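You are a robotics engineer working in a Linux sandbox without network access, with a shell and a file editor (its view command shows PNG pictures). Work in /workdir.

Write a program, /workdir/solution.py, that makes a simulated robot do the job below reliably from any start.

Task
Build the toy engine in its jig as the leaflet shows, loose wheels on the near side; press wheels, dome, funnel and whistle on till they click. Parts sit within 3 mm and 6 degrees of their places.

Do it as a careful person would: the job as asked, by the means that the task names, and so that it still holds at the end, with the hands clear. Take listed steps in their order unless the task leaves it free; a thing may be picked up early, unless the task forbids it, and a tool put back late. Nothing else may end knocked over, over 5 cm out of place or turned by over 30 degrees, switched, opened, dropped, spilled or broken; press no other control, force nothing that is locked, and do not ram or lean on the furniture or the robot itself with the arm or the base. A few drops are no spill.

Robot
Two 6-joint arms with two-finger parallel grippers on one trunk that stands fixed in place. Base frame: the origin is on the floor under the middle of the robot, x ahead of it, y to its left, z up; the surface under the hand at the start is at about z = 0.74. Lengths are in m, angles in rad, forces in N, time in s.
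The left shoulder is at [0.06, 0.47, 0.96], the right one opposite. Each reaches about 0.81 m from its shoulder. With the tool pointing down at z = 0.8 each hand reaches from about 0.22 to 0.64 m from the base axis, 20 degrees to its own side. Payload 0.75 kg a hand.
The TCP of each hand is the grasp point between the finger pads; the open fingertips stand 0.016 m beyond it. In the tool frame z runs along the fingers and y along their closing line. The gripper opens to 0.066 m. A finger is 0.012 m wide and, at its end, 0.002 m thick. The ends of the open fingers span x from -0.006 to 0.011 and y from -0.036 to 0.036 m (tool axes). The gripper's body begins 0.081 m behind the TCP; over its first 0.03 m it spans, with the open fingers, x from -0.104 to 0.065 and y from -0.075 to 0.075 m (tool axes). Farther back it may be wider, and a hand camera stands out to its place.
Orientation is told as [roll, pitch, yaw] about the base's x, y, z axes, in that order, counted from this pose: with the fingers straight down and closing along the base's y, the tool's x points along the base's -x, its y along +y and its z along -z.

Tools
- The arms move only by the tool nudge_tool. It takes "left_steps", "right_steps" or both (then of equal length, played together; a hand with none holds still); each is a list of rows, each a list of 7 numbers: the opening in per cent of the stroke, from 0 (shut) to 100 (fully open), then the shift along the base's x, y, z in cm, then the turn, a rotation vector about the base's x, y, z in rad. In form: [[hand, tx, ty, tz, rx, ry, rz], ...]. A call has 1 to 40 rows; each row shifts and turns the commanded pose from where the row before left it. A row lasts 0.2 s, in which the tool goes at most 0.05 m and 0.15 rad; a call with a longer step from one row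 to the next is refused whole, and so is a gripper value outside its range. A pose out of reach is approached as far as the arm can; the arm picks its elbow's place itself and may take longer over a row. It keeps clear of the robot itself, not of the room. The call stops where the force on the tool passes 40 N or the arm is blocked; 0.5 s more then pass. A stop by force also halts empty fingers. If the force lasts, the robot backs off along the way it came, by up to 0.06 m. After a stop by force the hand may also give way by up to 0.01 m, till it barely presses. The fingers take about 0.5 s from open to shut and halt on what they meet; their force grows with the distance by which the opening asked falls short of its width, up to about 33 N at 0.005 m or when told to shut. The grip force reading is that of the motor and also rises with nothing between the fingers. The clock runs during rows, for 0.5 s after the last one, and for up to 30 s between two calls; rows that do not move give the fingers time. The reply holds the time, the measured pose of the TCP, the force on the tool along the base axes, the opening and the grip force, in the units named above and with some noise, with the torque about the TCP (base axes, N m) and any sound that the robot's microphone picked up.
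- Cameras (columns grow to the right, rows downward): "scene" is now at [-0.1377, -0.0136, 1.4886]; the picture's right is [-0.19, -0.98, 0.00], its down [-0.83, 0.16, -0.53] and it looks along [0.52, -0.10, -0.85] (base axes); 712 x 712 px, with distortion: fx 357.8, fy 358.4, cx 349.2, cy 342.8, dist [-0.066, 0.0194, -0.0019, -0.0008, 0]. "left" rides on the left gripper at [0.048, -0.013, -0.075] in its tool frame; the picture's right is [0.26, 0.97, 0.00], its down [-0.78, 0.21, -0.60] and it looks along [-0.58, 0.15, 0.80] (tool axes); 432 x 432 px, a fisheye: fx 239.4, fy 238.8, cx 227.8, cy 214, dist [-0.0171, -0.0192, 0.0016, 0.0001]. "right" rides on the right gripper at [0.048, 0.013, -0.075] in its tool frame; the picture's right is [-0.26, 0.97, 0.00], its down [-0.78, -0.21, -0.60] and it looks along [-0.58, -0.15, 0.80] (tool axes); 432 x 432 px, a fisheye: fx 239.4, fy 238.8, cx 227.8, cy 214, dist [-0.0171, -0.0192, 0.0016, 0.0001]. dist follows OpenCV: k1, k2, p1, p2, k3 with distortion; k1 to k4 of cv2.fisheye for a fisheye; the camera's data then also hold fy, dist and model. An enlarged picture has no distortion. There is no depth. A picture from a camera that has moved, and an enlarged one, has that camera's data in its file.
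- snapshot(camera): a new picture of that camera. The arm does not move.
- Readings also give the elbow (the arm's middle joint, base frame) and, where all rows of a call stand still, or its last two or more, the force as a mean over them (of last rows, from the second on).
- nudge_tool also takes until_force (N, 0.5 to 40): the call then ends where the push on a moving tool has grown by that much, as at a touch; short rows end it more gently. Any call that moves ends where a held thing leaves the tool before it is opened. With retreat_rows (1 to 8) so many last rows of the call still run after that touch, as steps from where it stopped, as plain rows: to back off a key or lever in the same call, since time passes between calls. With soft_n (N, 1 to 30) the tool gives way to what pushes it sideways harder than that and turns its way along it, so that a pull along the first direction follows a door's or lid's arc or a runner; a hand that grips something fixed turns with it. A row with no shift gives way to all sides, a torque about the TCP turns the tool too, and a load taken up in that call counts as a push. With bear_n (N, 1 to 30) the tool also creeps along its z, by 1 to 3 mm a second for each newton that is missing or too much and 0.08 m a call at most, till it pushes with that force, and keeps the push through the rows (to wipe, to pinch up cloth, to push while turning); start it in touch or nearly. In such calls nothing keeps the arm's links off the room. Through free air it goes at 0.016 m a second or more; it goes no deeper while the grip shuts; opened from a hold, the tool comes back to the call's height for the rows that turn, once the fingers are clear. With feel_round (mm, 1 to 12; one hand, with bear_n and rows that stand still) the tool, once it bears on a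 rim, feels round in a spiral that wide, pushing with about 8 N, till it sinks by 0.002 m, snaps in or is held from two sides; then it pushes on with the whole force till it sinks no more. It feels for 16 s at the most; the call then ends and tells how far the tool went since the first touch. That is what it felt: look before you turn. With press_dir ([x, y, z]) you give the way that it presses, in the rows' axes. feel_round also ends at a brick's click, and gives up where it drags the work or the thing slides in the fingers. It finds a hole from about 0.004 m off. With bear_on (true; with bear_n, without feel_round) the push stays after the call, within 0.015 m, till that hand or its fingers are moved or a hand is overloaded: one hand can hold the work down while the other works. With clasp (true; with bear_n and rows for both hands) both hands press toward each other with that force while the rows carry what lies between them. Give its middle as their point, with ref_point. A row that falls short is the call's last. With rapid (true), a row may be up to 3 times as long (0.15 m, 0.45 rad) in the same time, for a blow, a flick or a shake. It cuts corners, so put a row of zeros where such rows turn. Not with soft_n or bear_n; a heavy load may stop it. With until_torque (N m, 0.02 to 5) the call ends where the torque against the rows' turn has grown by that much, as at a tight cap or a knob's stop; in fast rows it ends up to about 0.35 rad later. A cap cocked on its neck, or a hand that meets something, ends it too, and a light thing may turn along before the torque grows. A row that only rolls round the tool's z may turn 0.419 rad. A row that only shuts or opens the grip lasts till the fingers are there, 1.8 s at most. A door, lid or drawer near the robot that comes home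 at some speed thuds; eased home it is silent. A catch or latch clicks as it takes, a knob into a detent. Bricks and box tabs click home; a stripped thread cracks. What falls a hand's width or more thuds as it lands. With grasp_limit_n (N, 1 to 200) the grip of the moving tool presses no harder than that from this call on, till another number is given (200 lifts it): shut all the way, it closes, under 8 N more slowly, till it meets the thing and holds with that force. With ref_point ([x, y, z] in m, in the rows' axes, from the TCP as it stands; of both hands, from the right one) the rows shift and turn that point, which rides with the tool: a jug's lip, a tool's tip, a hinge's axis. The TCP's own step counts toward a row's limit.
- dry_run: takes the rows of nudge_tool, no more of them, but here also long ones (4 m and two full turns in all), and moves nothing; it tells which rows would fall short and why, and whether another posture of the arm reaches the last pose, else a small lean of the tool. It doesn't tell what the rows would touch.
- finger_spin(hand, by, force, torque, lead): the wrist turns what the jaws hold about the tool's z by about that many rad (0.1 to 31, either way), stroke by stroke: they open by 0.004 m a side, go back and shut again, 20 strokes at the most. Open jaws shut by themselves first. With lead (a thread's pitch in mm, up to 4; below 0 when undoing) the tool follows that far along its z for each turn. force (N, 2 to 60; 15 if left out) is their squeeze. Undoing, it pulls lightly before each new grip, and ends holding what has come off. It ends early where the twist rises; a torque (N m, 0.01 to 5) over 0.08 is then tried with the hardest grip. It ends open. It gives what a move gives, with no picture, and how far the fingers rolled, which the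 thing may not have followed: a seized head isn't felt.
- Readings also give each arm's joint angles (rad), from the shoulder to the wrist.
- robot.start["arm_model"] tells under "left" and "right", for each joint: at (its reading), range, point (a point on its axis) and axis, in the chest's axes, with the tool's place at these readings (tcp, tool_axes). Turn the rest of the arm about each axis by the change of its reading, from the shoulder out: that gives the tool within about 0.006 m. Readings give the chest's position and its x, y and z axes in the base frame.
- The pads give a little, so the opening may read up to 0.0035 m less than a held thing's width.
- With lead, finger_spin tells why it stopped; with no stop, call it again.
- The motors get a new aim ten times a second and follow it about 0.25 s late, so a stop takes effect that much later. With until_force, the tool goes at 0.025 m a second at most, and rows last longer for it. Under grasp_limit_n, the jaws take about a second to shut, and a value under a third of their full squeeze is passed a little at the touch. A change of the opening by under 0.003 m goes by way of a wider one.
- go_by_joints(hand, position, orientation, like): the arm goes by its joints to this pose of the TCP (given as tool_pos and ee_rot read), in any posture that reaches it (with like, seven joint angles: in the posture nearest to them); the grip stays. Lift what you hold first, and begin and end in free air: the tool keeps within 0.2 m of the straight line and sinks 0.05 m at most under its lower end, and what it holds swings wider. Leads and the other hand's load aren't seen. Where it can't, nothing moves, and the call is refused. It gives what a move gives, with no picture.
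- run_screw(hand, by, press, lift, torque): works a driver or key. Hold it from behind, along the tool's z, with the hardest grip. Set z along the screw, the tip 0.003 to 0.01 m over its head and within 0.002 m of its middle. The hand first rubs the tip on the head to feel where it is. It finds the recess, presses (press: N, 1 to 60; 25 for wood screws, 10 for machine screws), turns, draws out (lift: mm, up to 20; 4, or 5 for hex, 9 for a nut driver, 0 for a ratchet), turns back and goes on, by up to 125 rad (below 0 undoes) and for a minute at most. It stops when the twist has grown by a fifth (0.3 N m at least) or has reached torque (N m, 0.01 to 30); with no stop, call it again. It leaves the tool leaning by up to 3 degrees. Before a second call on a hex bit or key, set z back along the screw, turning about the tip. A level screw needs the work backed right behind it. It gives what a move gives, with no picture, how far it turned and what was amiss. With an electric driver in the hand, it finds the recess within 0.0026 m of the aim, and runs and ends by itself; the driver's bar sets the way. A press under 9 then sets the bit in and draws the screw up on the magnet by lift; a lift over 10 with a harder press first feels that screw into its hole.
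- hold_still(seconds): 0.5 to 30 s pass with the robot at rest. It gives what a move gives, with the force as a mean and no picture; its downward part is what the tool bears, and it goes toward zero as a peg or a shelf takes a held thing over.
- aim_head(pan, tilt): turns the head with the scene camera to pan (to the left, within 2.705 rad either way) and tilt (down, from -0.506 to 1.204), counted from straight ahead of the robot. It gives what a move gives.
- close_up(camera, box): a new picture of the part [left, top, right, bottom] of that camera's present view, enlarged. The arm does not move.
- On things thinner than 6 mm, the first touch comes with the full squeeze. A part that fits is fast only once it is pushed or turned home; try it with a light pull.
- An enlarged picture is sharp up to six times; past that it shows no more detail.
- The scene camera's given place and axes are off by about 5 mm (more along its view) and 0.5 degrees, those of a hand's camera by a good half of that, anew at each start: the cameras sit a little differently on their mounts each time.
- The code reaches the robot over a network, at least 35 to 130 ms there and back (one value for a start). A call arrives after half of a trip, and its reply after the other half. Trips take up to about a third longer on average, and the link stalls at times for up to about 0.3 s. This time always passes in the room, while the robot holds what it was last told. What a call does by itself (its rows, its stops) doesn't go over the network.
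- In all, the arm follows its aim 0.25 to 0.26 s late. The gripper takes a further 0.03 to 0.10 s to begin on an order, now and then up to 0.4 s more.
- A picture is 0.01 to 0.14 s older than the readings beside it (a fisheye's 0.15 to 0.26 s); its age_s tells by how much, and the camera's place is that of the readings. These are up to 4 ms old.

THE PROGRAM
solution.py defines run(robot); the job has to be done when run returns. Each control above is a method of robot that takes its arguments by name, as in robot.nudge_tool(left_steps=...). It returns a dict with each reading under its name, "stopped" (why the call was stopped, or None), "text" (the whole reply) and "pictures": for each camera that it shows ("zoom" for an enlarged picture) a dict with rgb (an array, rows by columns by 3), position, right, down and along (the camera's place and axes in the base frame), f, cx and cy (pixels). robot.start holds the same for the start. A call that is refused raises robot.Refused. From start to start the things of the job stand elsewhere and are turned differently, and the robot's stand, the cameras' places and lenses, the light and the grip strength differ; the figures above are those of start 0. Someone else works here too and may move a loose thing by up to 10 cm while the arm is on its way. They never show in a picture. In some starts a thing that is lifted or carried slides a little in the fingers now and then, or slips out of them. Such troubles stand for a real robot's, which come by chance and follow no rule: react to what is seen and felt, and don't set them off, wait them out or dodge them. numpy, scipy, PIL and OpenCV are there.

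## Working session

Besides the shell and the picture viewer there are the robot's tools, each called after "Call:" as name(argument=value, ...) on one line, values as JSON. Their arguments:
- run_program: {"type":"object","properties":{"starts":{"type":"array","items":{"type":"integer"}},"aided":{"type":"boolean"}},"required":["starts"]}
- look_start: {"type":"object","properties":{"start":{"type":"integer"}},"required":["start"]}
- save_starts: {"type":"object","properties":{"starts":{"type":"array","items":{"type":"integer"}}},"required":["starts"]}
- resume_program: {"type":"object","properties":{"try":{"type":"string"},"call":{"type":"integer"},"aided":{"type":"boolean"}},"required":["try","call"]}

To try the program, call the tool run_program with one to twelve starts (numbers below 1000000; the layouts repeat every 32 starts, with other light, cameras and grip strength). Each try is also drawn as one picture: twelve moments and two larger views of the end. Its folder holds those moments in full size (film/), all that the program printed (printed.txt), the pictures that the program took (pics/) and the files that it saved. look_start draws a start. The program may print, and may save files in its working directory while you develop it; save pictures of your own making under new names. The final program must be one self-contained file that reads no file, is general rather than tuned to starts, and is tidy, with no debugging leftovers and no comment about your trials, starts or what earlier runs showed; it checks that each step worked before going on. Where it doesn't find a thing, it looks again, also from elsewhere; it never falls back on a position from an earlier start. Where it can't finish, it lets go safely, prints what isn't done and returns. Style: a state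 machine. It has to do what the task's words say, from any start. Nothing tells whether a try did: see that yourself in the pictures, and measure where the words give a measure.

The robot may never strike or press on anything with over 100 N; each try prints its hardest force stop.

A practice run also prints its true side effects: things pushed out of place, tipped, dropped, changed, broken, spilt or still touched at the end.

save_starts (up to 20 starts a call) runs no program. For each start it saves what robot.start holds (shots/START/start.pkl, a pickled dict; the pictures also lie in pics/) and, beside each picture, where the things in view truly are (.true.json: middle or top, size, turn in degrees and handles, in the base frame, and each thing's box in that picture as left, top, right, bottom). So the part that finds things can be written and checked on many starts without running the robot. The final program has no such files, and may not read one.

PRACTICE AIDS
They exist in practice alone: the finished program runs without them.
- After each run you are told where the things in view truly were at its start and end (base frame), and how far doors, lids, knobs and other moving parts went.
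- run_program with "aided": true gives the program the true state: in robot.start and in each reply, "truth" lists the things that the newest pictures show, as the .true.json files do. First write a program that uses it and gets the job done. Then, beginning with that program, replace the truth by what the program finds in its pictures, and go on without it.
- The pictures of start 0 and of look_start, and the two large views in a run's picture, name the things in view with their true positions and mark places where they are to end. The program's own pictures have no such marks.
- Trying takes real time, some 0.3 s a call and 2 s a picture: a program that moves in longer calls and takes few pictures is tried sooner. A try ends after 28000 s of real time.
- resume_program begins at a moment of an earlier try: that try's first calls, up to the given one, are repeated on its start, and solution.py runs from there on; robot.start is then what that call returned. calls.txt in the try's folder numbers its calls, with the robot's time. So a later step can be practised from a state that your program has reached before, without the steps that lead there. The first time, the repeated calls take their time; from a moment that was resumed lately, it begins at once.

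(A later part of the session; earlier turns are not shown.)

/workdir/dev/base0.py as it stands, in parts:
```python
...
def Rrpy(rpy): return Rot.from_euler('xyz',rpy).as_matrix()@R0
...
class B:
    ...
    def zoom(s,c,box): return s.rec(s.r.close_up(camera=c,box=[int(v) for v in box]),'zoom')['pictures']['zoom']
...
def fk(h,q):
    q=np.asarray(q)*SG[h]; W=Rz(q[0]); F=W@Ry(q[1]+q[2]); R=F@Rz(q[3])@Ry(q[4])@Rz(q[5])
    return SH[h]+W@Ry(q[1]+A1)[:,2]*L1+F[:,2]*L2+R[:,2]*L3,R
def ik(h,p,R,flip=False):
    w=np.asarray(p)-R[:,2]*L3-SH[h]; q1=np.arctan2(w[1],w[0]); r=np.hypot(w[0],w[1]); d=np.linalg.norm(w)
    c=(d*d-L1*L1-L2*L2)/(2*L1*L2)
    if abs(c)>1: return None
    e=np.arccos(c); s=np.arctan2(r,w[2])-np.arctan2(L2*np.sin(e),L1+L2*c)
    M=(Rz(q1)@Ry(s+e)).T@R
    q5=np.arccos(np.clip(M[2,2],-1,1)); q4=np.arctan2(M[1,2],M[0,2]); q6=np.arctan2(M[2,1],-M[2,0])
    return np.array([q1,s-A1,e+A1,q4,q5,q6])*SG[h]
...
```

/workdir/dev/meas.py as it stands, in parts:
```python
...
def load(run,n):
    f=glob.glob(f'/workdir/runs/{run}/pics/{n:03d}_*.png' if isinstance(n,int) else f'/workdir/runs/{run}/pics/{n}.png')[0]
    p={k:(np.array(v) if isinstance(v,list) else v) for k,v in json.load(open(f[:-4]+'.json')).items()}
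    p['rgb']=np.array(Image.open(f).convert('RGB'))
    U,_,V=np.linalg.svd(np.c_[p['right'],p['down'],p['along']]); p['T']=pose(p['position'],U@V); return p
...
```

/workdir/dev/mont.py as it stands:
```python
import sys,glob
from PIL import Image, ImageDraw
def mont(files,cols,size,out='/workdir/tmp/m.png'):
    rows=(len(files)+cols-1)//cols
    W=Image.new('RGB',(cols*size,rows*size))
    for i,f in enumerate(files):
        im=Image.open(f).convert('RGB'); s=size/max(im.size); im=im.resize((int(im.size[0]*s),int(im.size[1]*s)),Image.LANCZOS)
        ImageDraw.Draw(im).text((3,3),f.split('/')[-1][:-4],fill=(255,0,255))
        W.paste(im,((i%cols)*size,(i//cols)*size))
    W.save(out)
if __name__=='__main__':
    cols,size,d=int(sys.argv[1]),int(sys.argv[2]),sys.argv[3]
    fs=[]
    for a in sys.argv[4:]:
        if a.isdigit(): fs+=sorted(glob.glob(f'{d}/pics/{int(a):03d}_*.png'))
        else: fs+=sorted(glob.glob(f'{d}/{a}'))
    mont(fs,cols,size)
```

Call:
run_program(starts=[0,1,2,5,8,10], aided=true)

```text
start 0: the program ran to its end; ended at 401 s after 378 calls; force stops 0; side effects: none; picture: runs/006_start0/film.png
truly, at the start (base frame, m): wheeled axle middle [0.33, 0.175, 0.773], turned 126.0 degrees; walnut keeper middle [0.328, 0.112, 0.749], turned 113.0 degrees; wheeled axle middle [0.679, 0.133, 0.773], turned 136.0 degrees; walnut keeper middle [0.465, -0.011, 0.749], turned -7.0 degrees; wheeled axle middle [0.462, 0.298, 0.773], turned -92.0 degrees; walnut keeper middle [0.376, -0.132, 0.749], turned 131.0 degrees; yellow buffer beam middle [0.377, -0.068, 0.75], turned 43.0 degrees; yellow buffer beam middle [0.39, 0.045, 0.75], turned 83.0 degrees; walnut footplate middle [0.632, -0.193, 0.745], turned -82.0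 degrees; green boiler middle [0.649, -0.425, 0.762], turned 168.0 degrees; black smokebox middle [0.55, -0.584, 0.762], turned 65.0 degrees; blue cab middle [0.379, -0.497, 0.773], turned 81.0 degrees; white cab roof middle [0.382, -0.269, 0.745], turned 114.0 degrees; loose red wheel middle [0.569, -0.018, 0.746], turned 91.0 degrees; loose red wheel middle [0.428, 0.121, 0.746], turned 128.0 degrees; loose red wheel middle [0.596, 0.125, 0.746], turned -84.0 degrees
truly, at the end (base frame, m): wheeled axle middle [0.33, 0.175, 0.773], turned 126.0 degrees; walnut keeper middle [0.328, 0.112, 0.749], turned 113.0 degrees; wheeled axle middle [0.679, 0.133, 0.773], turned 136.0 degrees; walnut keeper middle [0.465, -0.011, 0.749], turned -7.0 degrees; wheeled axle middle [0.462, 0.298, 0.773], turned -92.0 degrees; walnut keeper middle [0.376, -0.132, 0.749], turned 131.0 degrees; yellow buffer beam middle [0.377, -0.068, 0.75], turned 43.0 degrees; yellow buffer beam middle [0.39, 0.045, 0.75], turned 83.0 degrees; walnut footplate middle [0.632, -0.193, 0.745], turned -82.0 degrees; green boiler middle [0.649, -0.425, 0.762], turned 168.0 degrees; black smokebox middle [0.55, -0.584, 0.762], turned 65.0 degrees; blue cab middle [0.379, -0.497, 0.773], turned 81.0 degrees; white cab roof middle [0.382, -0.269, 0.745], turned 114.0 degrees; loose red wheel middle [0.569, -0.018, 0.746], turned 91.0 degrees; loose red wheel middle [0.428, 0.121, 0.746], turned 128.0 degrees; loose red wheel middle [0.596, 0.125, 0.746], turned -84.0 degrees

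start 1: the program ran to its end; ended at 396 s after 378 calls; force stops 0; side effects: none; picture: runs/006_start1/film.png
truly, at the start (base frame, m): wheeled axle middle [0.618, -0.066, 0.773], turned 66.0 degrees; walnut keeper middle [0.584, 0.23, 0.749], turned -10.0 degrees; wheeled axle middle [0.42, 0.122, 0.773], turned -171.0 degrees; walnut keeper middle [0.441, 0.432, 0.749], turned -87.0 degrees; wheeled axle middle [0.446, 0.507, 0.773], turned -6.0 degrees; walnut keeper middle [0.529, 0.46, 0.749], turned -53.0 degrees; yellow buffer beam middle [0.588, 0.051, 0.75], turned 180.0 degrees; yellow buffer beam middle [0.441, 0.275, 0.75], turned -49.0 degrees; walnut footplate middle [0.42, -0.047, 0.745], turned -96.0 degrees; green boiler middle [0.626, -0.235, 0.762], turned 77.0 degrees; black smokebox middle [0.428, -0.427, 0.762], turned 47.0 degrees; blue cab middle [0.465, -0.223, 0.773], turned -142.0 degrees; white cab roof middle [0.732, -0.426, 0.745], turned -164.0 degrees; loose red wheel middle [0.65, 0.076, 0.746], turned 140.0 degrees; loose red wheel middle [0.633, 0.339, 0.746], turned -63.0 degrees; loose red wheel middle [0.52, 0.303, 0.746], turned -105.0 degrees
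truly, at the end (base frame, m): wheeled axle middle [0.618, -0.066, 0.773], turned 66.0 degrees; walnut keeper middle [0.584, 0.23, 0.749], turned -10.0 degrees; wheeled axle middle [0.42, 0.122, 0.773], turned -171.0 degrees; walnut keeper middle [0.441, 0.432, 0.749], turned -87.0 degrees; wheeled axle middle [0.446, 0.507, 0.773], turned -6.0 degrees; walnut keeper middle [0.529, 0.46, 0.749], turned -53.0 degrees; yellow buffer beam middle [0.588, 0.051, 0.75], turned 180.0 degrees; yellow buffer beam middle [0.441, 0.275, 0.75], turned -49.0 degrees; walnut footplate middle [0.42, -0.047, 0.745], turned -96.0 degrees; green boiler middle [0.626, -0.235, 0.762], turned 77.0 degrees; black smokebox middle [0.428, -0.427, 0.762], turned 47.0 degrees; blue cab middle [0.465, -0.223, 0.773], turned -142.0 degrees; white cab roof middle [0.732, -0.426, 0.745], turned -164.0 degrees; loose red wheel middle [0.65, 0.076, 0.746], turned 140.0 degrees; loose red wheel middle [0.633, 0.339, 0.746], turned -63.0 degrees; loose red wheel middle [0.52, 0.303, 0.746], turned -105.0 degrees

start 2: the program ran to its end; ended at 110 s after 76 calls; force stops 0; side effects: none; picture: runs/006_start2/film.png
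truly, at the start (base frame, m): wheeled axle middle [0.457, 0.4, 0.773], turned 84.0 degrees; walnut keeper middle [0.491, 0.021, 0.749], turned -24.0 degrees; wheeled axle middle [0.237, 0.131, 0.773], turned 111.0 degrees; walnut keeper middle [0.35, 0.175, 0.749], turned 2.0 degrees; wheeled axle middle [0.608, 0.422, 0.773], turned 151.0 degrees; walnut keeper middle [0.245, 0.276, 0.749], turned -30.0 degrees; yellow buffer beam middle [0.511, 0.128, 0.75], turned -133.0 degrees; yellow buffer beam middle [0.439, 0.504, 0.75], turned -76.0 degrees; walnut footplate middle [0.35, -0.026, 0.745], turned 87.0 degrees; green boiler middle [0.519, -0.059, 0.762], turned -2.0 degrees; black smokebox middle [0.432, -0.339, 0.762], turned 95.0 degrees; blue cab middle [0.286, -0.398, 0.773], turned 4.0 degrees; white cab roof middle [0.557, -0.368, 0.745], turned -17.0 degrees; loose red wheel middle [0.626, 0.309, 0.746], turned -55.0 degrees; loose red wheel middle [0.359, 0.344, 0.746], turned 138.0 degrees; loose red wheel middle [0.331, 0.454, 0.746], turned -172.0 degrees
truly, at the end (base frame, m): wheeled axle middle [0.457, 0.4, 0.773], turned 84.0 degrees; walnut keeper middle [0.491, 0.021, 0.749], turned -24.0 degrees; wheeled axle middle [0.237, 0.131, 0.773], turned 111.0 degrees; walnut keeper middle [0.35, 0.175, 0.749], turned 2.0 degrees; wheeled axle middle [0.608, 0.422, 0.773], turned 151.0 degrees; walnut keeper middle [0.245, 0.276, 0.749], turned -30.0 degrees; yellow buffer beam middle [0.511, 0.128, 0.75], turned -133.0 degrees; yellow buffer beam middle [0.439, 0.504, 0.75], turned -76.0 degrees; walnut footplate middle [0.35, -0.026, 0.745], turned 87.0 degrees; green boiler middle [0.519, -0.059, 0.762], turned -2.0 degrees; black smokebox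 middle [0.432, -0.339, 0.762], turned 95.0 degrees; blue cab middle [0.286, -0.398, 0.773], turned 4.0 degrees; white cab roof middle [0.557, -0.368, 0.745], turned -17.0 degrees; loose red wheel middle [0.626, 0.309, 0.746], turned -55.0 degrees; loose red wheel middle [0.359, 0.344, 0.746], turned 138.0 degrees; loose red wheel middle [0.331, 0.454, 0.746], turned -172.0 degrees

start 5: the program ran to its end; ended at 112 s after 76 calls; force stops 0; side effects: none; picture: runs/006_start5/film.png
truly, at the start (base frame, m): wheeled axle middle [0.278, 0.414, 0.773], turned -28.0 degrees; walnut keeper middle [0.596, 0.196, 0.749], turned 84.0 degrees; wheeled axle middle [0.232, 0.303, 0.773], turned -97.0 degrees; walnut keeper middle [0.347, 0.292, 0.749], turned 25.0 degrees; wheeled axle middle [0.498, 0.184, 0.773], turned 42.0 degrees; walnut keeper middle [0.247, 0.163, 0.749], turned -153.0 degrees; yellow buffer beam middle [0.595, 0.28, 0.75], turned 6.0 degrees; yellow buffer beam middle [0.255, 0.096, 0.75], turned -30.0 degrees; walnut footplate middle [0.34, 0.071, 0.745], turned -83.0 degrees; green boiler middle [0.58, -0.105, 0.762], turned -90.0 degrees; black smokebox middle [0.313, -0.252, 0.762], turned -66.0 degrees; blue cab middle [0.429, -0.333, 0.773], turned -97.0 degrees; white cab roof middle [0.565, 0.077, 0.745], turned 39.0 degrees; loose red wheel middle [0.422, 0.281, 0.746], turned -44.0 degrees; loose red wheel middle [0.397, 0.362, 0.746], turned 59.0 degrees; loose red wheel middle [0.257, 0.495, 0.746], turned 179.0 degrees
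truly, at the end (base frame, m): wheeled axle middle [0.278, 0.414, 0.773], turned -28.0 degrees; walnut keeper middle [0.596, 0.196, 0.749], turned 84.0 degrees; wheeled axle middle [0.232, 0.303, 0.773], turned -97.0 degrees; walnut keeper middle [0.347, 0.292, 0.749], turned 25.0 degrees; wheeled axle middle [0.498, 0.184, 0.773], turned 42.0 degrees; walnut keeper middle [0.247, 0.163, 0.749], turned -153.0 degrees; yellow buffer beam middle [0.595, 0.28, 0.75], turned 6.0 degrees; yellow buffer beam middle [0.255, 0.096, 0.75], turned -30.0 degrees; walnut footplate middle [0.34, 0.071, 0.745], turned -83.0 degrees; green boiler middle [0.58, -0.105, 0.762], turned -90.0 degrees; black smokebox middle [0.313, -0.252, 0.762], turned -66.0 degrees; blue cab middle [0.429, -0.333, 0.773], turned -97.0 degrees; white cab roof middle [0.565, 0.077, 0.745], turned 39.0 degrees; loose red wheel middle [0.422, 0.281, 0.746], turned -44.0 degrees; loose red wheel middle [0.397, 0.362, 0.746], turned 59.0 degrees; loose red wheel middle [0.257, 0.495, 0.746], turned 179.0 degrees

start 8: the program ran to its end; ended at 107 s after 76 calls; force stops 0; side effects: none; picture: runs/006_start8/film.png
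truly, at the start (base frame, m): wheeled axle middle [0.541, 0.361, 0.773], turned 130.0 degrees; walnut keeper middle [0.523, 0.16, 0.749], turned 174.0 degrees; wheeled axle middle [0.402, 0.193, 0.773], turned 144.0 degrees; walnut keeper middle [0.232, 0.18, 0.749], turned 56.0 degrees; wheeled axle middle [0.249, 0.266, 0.773], turned -94.0 degrees; walnut keeper middle [0.347, 0.094, 0.749], turned 30.0 degrees; yellow buffer beam middle [0.578, 0.09, 0.75], turned -24.0 degrees; walnut footplate middle [0.311, -0.09, 0.745], turned -103.0 degrees; green boiler middle [0.554, -0.256, 0.762], turned -102.0 degrees; black smokebox middle [0.492, -0.514, 0.762], turned 109.0 degrees; blue cab middle [0.316, -0.393, 0.773], turned 43.0 degrees; white cab roof middle [0.361, -0.278, 0.745], turned 152.0 degrees; loose red wheel middle [0.567, 0.005, 0.746], turned -154.0 degrees; loose red wheel middle [0.581, 0.269, 0.746], turned -10.0 degrees; loose red wheel middle [0.361, 0.287, 0.746], turned -33.0 degrees; yellow dome middle [0.439, -0.254, 0.752], turned 57.0 degrees
truly, at the end (base frame, m): wheeled axle middle [0.541, 0.361, 0.773], turned 130.0 degrees; walnut keeper middle [0.523, 0.16, 0.749], turned 174.0 degrees; wheeled axle middle [0.402, 0.193, 0.773], turned 144.0 degrees; walnut keeper middle [0.232, 0.18, 0.749], turned 56.0 degrees; wheeled axle middle [0.249, 0.266, 0.773], turned -94.0 degrees; walnut keeper middle [0.347, 0.094, 0.749], turned 30.0 degrees; yellow buffer beam middle [0.458, -0.01, 0.75], turned -178.0 degrees; yellow buffer beam middle [0.578, 0.09, 0.75], turned -24.0 degrees; walnut footplate middle [0.311, -0.09, 0.745], turned -103.0 degrees; green boiler middle [0.554, -0.256, 0.762], turned -102.0 degrees; black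 smokebox middle [0.492, -0.514, 0.762], turned 109.0 degrees; blue cab middle [0.316, -0.393, 0.773], turned 43.0 degrees; white cab roof middle [0.361, -0.278, 0.745], turned 152.0 degrees; loose red wheel middle [0.567, 0.005, 0.746], turned -154.0 degrees; loose red wheel middle [0.581, 0.269, 0.746], turned -10.0 degrees; loose red wheel middle [0.361, 0.287, 0.746], turned -33.0 degrees

start 10: the program ran to its end; ended at 111 s after 76 calls; force stops 0; side effects: none; picture: runs/006_start10/film.png
truly, at the start (base frame, m): wheeled axle middle [0.315, 0.244, 0.773], turned -114.0 degrees; walnut keeper middle [0.575, 0.068, 0.749], turned -42.0 degrees; wheeled axle middle [0.603, 0.321, 0.773], turned -143.0 degrees; walnut keeper middle [0.52, 0.292, 0.749], turned -32.0 degrees; wheeled axle middle [0.466, 0.159, 0.773], turned 66.0 degrees; walnut keeper middle [0.28, -0.015, 0.749], turned 77.0 degrees; yellow buffer beam middle [0.618, -0.002, 0.75], turned -32.0 degrees; yellow buffer beam middle [0.318, 0.135, 0.75], turned -25.0 degrees; walnut footplate middle [0.328, -0.157, 0.745], turned 51.0 degrees; green boiler middle [0.648, -0.107, 0.762], turned -66.0 degrees; black smokebox middle [0.622, -0.389, 0.762], turned -146.0 degrees; blue cab middle [0.508, -0.564, 0.773], turned -6.0 degrees; white cab roof middle [0.531, -0.476, 0.745], turned -163.0 degrees; loose red wheel middle [0.384, 0.157, 0.746], turned 101.0 degrees; loose red wheel middle [0.553, 0.219, 0.746], turned 39.0 degrees; loose red wheel middle [0.443, 0.236, 0.746], turned 18.0 degrees
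truly, at the end (base frame, m): wheeled axle middle [0.315, 0.244, 0.773], turned -114.0 degrees; walnut keeper middle [0.575, 0.068, 0.749], turned -42.0 degrees; wheeled axle middle [0.603, 0.321, 0.773], turned -143.0 degrees; walnut keeper middle [0.52, 0.292, 0.749], turned -32.0 degrees; wheeled axle middle [0.466, 0.159, 0.773], turned 66.0 degrees; walnut keeper middle [0.28, -0.015, 0.749], turned 77.0 degrees; yellow buffer beam middle [0.618, -0.002, 0.75], turned -32.0 degrees; yellow buffer beam middle [0.318, 0.135, 0.75], turned -25.0 degrees; walnut footplate middle [0.328, -0.157, 0.745], turned 51.0 degrees; green boiler middle [0.648, -0.107, 0.762], turned -66.0 degrees; black smokebox middle [0.622, -0.389, 0.762], turned -146.0 degrees; blue cab middle [0.508, -0.564, 0.773], turned -6.0 degrees; white cab roof middle [0.531, -0.476, 0.745], turned -163.0 degrees; loose red wheel middle [0.384, 0.157, 0.746], turned 101.0 degrees; loose red wheel middle [0.553, 0.219, 0.746], turned 39.0 degrees; loose red wheel middle [0.443, 0.236, 0.746], turned 18.0 degrees
```

```bash
cd /workdir
python3 - <<'EOF'
exec(open('/workdir/dev/base0.py').read())
np.set_printoptions(precision=2,suppress=True,linewidth=170)
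for st in (0,1,2):
    L=pickle.load(open(f'/workdir/runs/006_start{st}/log.pkl','rb')); print(time.ctime(L[0]['t']),L[-1]['t']-L[0]['t'])
def jac(h,q):
    p,R=fk(h,q); J=np.zeros((6,6))
    for j in range(6):
        p2,R2=fk(h,q+np.eye(6)[j]*1e-6); J[:,j]=np.r_[p2-p,Rot.from_matrix(R2@R.T).as_rotvec()]/1e-6
    return J
L=pickle.load(open(f'/workdir/runs/006_start0/log.pkl','rb'))
F=[e for e in L if e['tag']=='fr']; h='right'; q0=None
for i,e in enumerate(F[:151]):
    r=e['r']; p,R=np.array(r[h+'_tool_pos']),Rrpy(r[h+'_ee_rot']); q=ik(h,p,R); qc=ik(h,*e['cmd'][h])
    if q0 is None: q0=qc; p0=e['cmd'][h][0]
    tau=jac(h,q).T@np.r_[r[h+'_force'],r[h+'_ft_torque']]
    if (i<115 and i%3==0) or 115<=i<130: print(i,(e['cmd'][h][0]-p0)*1e3,np.round((p-p0)*1e3,1),'dq',np.round((q-qc)*1e3,0),'tau',tau)
EOF
```

```text
Mon Dec 21 17:34:40 2026 263.7135651111603
Mon Dec 21 17:34:43 2026 261.669310092926
Mon Dec 21 17:34:33 2026 104.74686646461487
0 [0. 0. 0.] [-0.5  3.1  0.3] dq [ 6.  3. -5.  0. -0.  8.] tau [-0.    0.5   2.19  0.05  1.36  0.  ]
3 [3. 0. 0.] [1.3 3.4 0.2] dq [ 8. -1.  1. -0. -3. 11.] tau [0.07 0.88 2.3  0.11 1.27 0.03]
6 [6. 0. 0.] [3.  3.1 0.3] dq [ 9. -5.  8. -0. -6. 12.] tau [0.13 0.67 2.18 0.12 1.27 0.02]
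9 [7. 0. 0.] [5.6 2.9 0.8] dq [ 7. -1. -0. -0. -2.  9.] tau [0.33 0.23 1.62 0.2  1.11 0.02]
12 [4. 0. 0.] [5.2 2.7 0.1] dq [  4.   8. -13.  -1.   4.   6.] tau [ 0.07 -0.83 -1.45  0.04 -0.67  0.01]
15 [1. 0. 0.] [ 1.2  2.  -5. ] dq [ 3. 16. -9. -1.  4.  6.] tau [-0.34 -0.49 -2.02 -0.13 -1.27 -0.04]
18 [-2.  0.  0.] [-0.5  1.7 -7.2] dq [  1.  24. -14.  -0.   5.   3.] tau [-0.21 -0.36 -2.   -0.05 -1.35  0.01]
21 [-5.  0.  0.] [-4.3  0.9 -9.1] dq [ 1. 25. -8. -1.  4.  4.] tau [-0.34 -0.11 -2.53 -0.11 -1.79 -0.01]
24 [-8.  0.  0.] [-7.5  0.8 -9.8] dq [ 1. 24. -6. -1.  1.  2.] tau [-0.38 -0.17 -2.5  -0.12 -1.76  0.04]
27 [-5.  0.  0.] [-5.8  2.1 -6.6] dq [ 5. 15. -1. -0. -2.  7.] tau [-0.19  1.25  1.54 -0.04  0.45 -0.01]
30 [-2.  0.  0.] [-4.9  2.6 -4.2] dq [ 9.  5.  7. -1. -4. 11.] tau [0.09 0.77 1.46 0.03 0.61 0.01]
33 [1. 0. 0.] [-2.9  2.2 -1.1] dq [ 9. -4. 10. -1. -3. 11.] tau [0.01 1.13 2.16 0.01 1.   0.  ]
36 [4. 0. 0.] [0.9 2.8 1.8] dq [ 9. -6.  4. -2. -0. 12.] tau [0.07 0.31 2.05 0.09 1.39 0.03]
39 [6. 1. 0.] [4.1 4.2 0.5] dq [ 8. -2.  2. -0. -3. 10.] tau [ 0.1   0.38  2.26  0.05  1.47 -0.01]
42 [6. 4. 0.] [5.  4.5 0.3] dq [ 3. -4.  5. -2. -4.  5.] tau [-0.44  0.46  2.06 -0.19  1.31 -0.04]
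45 [6. 7. 0.] [ 4.9  7.6 -0. ] dq [ 2. -5.  8. -0. -7.  4.] tau [-0.07  0.87  2.59 -0.01  1.55  0.  ]
48 [6. 6. 0.] [5.2 9.9 0.2] dq [ 8.  3. -6. -0. -1. 10.] tau [-0.27 -0.88 -0.41 -0.07  0.06  0.01]
51 [6. 3. 0.] [ 4.3  7.9 -1.9] dq [11.  9. -8. -1.  2. 13.] tau [-0.08 -0.29 -1.53 -0.   -1.02  0.04]
54 [6. 0. 0.] [ 4.1  3.9 -5.6] dq [10. 15. -6. -2.  3. 12.] tau [-0.54 -0.8  -2.5  -0.21 -1.49 -0.  ]
57 [ 6. -3.  0.] [ 4.8  1.  -6.9] dq [ 9. 19. -8. -1.  3. 11.] tau [ 0.19 -0.18 -2.33  0.07 -1.67 -0.02]
60 [ 6. -6.  0.] [ 4.8 -2.5 -9.6] dq [ 8. 24. -6. -1.  1. 10.] tau [ 0.01 -0.09 -2.63  0.05 -1.95  0.03]
63 [ 6. -7.  0.] [ 4.9 -3.9 -9.2] dq [ 7. 23. -6. -2.  2. 10.] tau [-0.3   0.51 -0.44 -0.1  -0.58 -0.  ]
66 [ 6. -4.  0.] [ 4.7 -4.  -8.7] dq [ 2. 15.  5. -2. -2.  5.] tau [ 0.05  0.94  0.47  0.01 -0.09 -0.01]
69 [ 6. -1.  0.] [ 4.8 -1.2 -6.4] dq [ 2.  9.  6. -2. -3.  4.] tau [-0.3   0.65  0.78 -0.13  0.21  0.  ]
72 [6. 2. 0.] [ 4.3  2.6 -3.5] dq [ 4.  3.  7. -3. -4.  7.] tau [0.17 1.33 1.79 0.07 0.63 0.01]
75 [6. 5. 0.] [5.5 5.1 0.2] dq [ 1. -3.  5. -2. -4.  4.] tau [-0.28  0.38  1.98 -0.12  1.3  -0.01]
78 [6. 6. 2.] [4.4 7.  0.8] dq [ 5. -2.  8. -3. -6.  7.] tau [0.15 0.83 2.18 0.08 1.22 0.01]
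81 [6. 6. 5.] [5.7 7.7 4.6] dq [ 4.  1. -0. -2. -3.  6.] tau [-0.28  0.27  1.94 -0.07  1.31  0.02]
84 [6. 6. 8.] [5.  7.1 5. ] dq [ 4.  3.  6. -3. -6.  7.] tau [-0.24  0.67  1.36 -0.07  0.62  0.02]
87 [6. 6. 5.] [5.2 7.2 5.1] dq [ 4.  1. -2. -2.  2.  6.] tau [-0.04  0.09  0.96  0.01  0.85  0.03]
90 [6. 6. 2.] [6.5 8.  4.5] dq [ 4. -0. -8. -2.  2.  6.] tau [-0.14 -1.12 -0.89 -0.05 -0.03 -0.01]
93 [ 6.  6. -1.] [6.5 8.5 2.9] dq [  4.  -1. -11.  -2.   5.   7.] tau [-0.22 -0.91 -0.92 -0.05 -0.15  0.02]
96 [ 6.  6. -4.] [ 6.3  8.2 -0.6] dq [ 4. -2. -8. -2.  3.  6.] tau [-0.13 -1.11 -0.69 -0.06  0.13  0.02]
99 [ 6.  6. -7.] [ 5.5  7.8 -4.1] dq [ 5. -4. -3. -3.  1.  8.] tau [ 0.25 -1.06 -1.03  0.08 -0.19 -0.03]
102 [ 6.  6. -6.] [ 5.7  8.  -4.7] dq [ 4. -3.  1. -2. -5.  7.] tau [-0.11 -0.67  0.66 -0.05  0.82  0.01]
105 [ 6.  6. -3.] [ 4.7  7.2 -4.1] dq [ 4. -1.  6. -2. -6.  7.] tau [ 0.44  0.73  2.27  0.19  1.34 -0.02]
108 [6. 6. 0.] [ 5.2  7.6 -2.1] dq [ 4.  2.  5. -2. -7.  7.] tau [0.11 0.57 1.48 0.03 0.81 0.  ]
111 [6. 6. 3.] [5.2 7.4 0.3] dq [ 4.  5.  1. -1. -3.  6.] tau [ 0.32  0.64  1.98  0.14  1.16 -0.03]
114 [6. 6. 6.] [5.2 7.5 3. ] dq [ 4.  5.  1. -2. -3.  7.] tau [ 0.23  0.82  1.64  0.11  0.81 -0.02]
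115 [6. 6. 6.] [5.5 7.7 3.4] dq [ 4.  7. -2. -2. -1.  7.] tau [-0.2   0.94  1.63 -0.11  0.76 -0.01]
116 [6. 6. 6.] [5.5 7.7 3.4] dq [ 4.  7. -2. -2. -1.  7.] tau [ 0.48  0.34  1.2   0.16  0.72 -0.04]
117 [6. 6. 6.] [5.7 7.8 3.6] dq [ 4.  7. -4. -2.  0.  7.] tau [ 0.23  0.27  0.57  0.12  0.24 -0.01]
118 [6. 6. 6.] [5.8 7.9 3.8] dq [ 5.  6. -3. -3. -1.  7.] tau [-0.03  0.    0.33 -0.02  0.2   0.01]
119 [6. 6. 6.] [5.9 8.  3.9] dq [ 5.  7. -4. -3. -0.  7.] tau [-0.21  0.46  0.74 -0.08  0.31  0.01]
120 [6. 6. 6.] [6.1 8.1 4.3] dq [ 5.  7. -6. -3.  1.  7.] tau [0.22 0.42 0.65 0.07 0.27 0.02]
121 [-4.01  8.24 -5.62] [ -3.4   9.7 -14.3] dq [  4.  26. -12.  -6.   7.  -0.] tau [ 0.48 -0.12 -2.39  0.13 -1.71 -0.02]
122 [-16.51  -8.91 -11.19] [-17.3  -6.  -19.2] dq [10. 20. -4. -9. -2. 12.] tau [ 0.05 -0.42 -2.52  0.03 -1.53  0.01]
123 [ 11.14  -5.87 -12.37] [  8.4  -4.  -13.7] dq [  6.  -8.  17.   1. -16.   7.] tau [-0.31  0.57  1.93 -0.09  1.14  0.03]
124 [14.08  1.29 16.17] [14.4  1.4 13.9] dq [  2.  -3.  13.  -5. -16.  10.] tau [0.21 0.67 2.2  0.06 1.43 0.02]
125 [-12.2   24.49  -5.46] [-13.3  27.8 -16.2] dq [ 8. 28. -9. -2.  3.  2.] tau [-0.1   0.4  -2.17 -0.01 -1.8   0.01]
126 [2.43 2.02 6.61] [ 4.   2.  -4.5] dq [  2.  28.  -8. -10.   2.   7.] tau [-0.61  0.25 -1.78 -0.34 -1.52 -0.02]
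127 [-11.82  -6.66 -16.74] [-11.3  -6.3 -27.3] dq [-0. 23.  1.  0. -8.  8.] tau [ 0.21 -0.02 -2.62  0.16 -1.86  0.02]
128 [ -0.02 -13.97  -8.61] [ -1.4 -13.1 -11.4] dq [  8.  -3.  15. -11. -16.  13.] tau [0.28 0.54 2.09 0.09 1.23 0.03]
129 [ 18.11 -13.06  -3.45] [ 16.2 -12.2  -5. ] dq [ 5.  1.  3. -3.  2. 11.] tau [0.22 0.63 1.98 0.19 1.39 0.04]
```

```bash
cd /workdir && python3 - <<'EOF'
import glob,sys
sys.path.insert(0,'dev'); from mont import mont
fs=[]
for st in (1,2,5,8,10):
    z=sorted(glob.glob(f'runs/006_start{st}/pics/*zoom.png')); r=sorted(glob.glob(f'runs/006_start{st}/pics/*right.png')); l=sorted(glob.glob(f'runs/006_start{st}/pics/*left.png'))
    fs+=[z[6],z[2],z[3],r[3],l[5]]
mont(fs,5,330)
EOF
```

```text
(no output)
```

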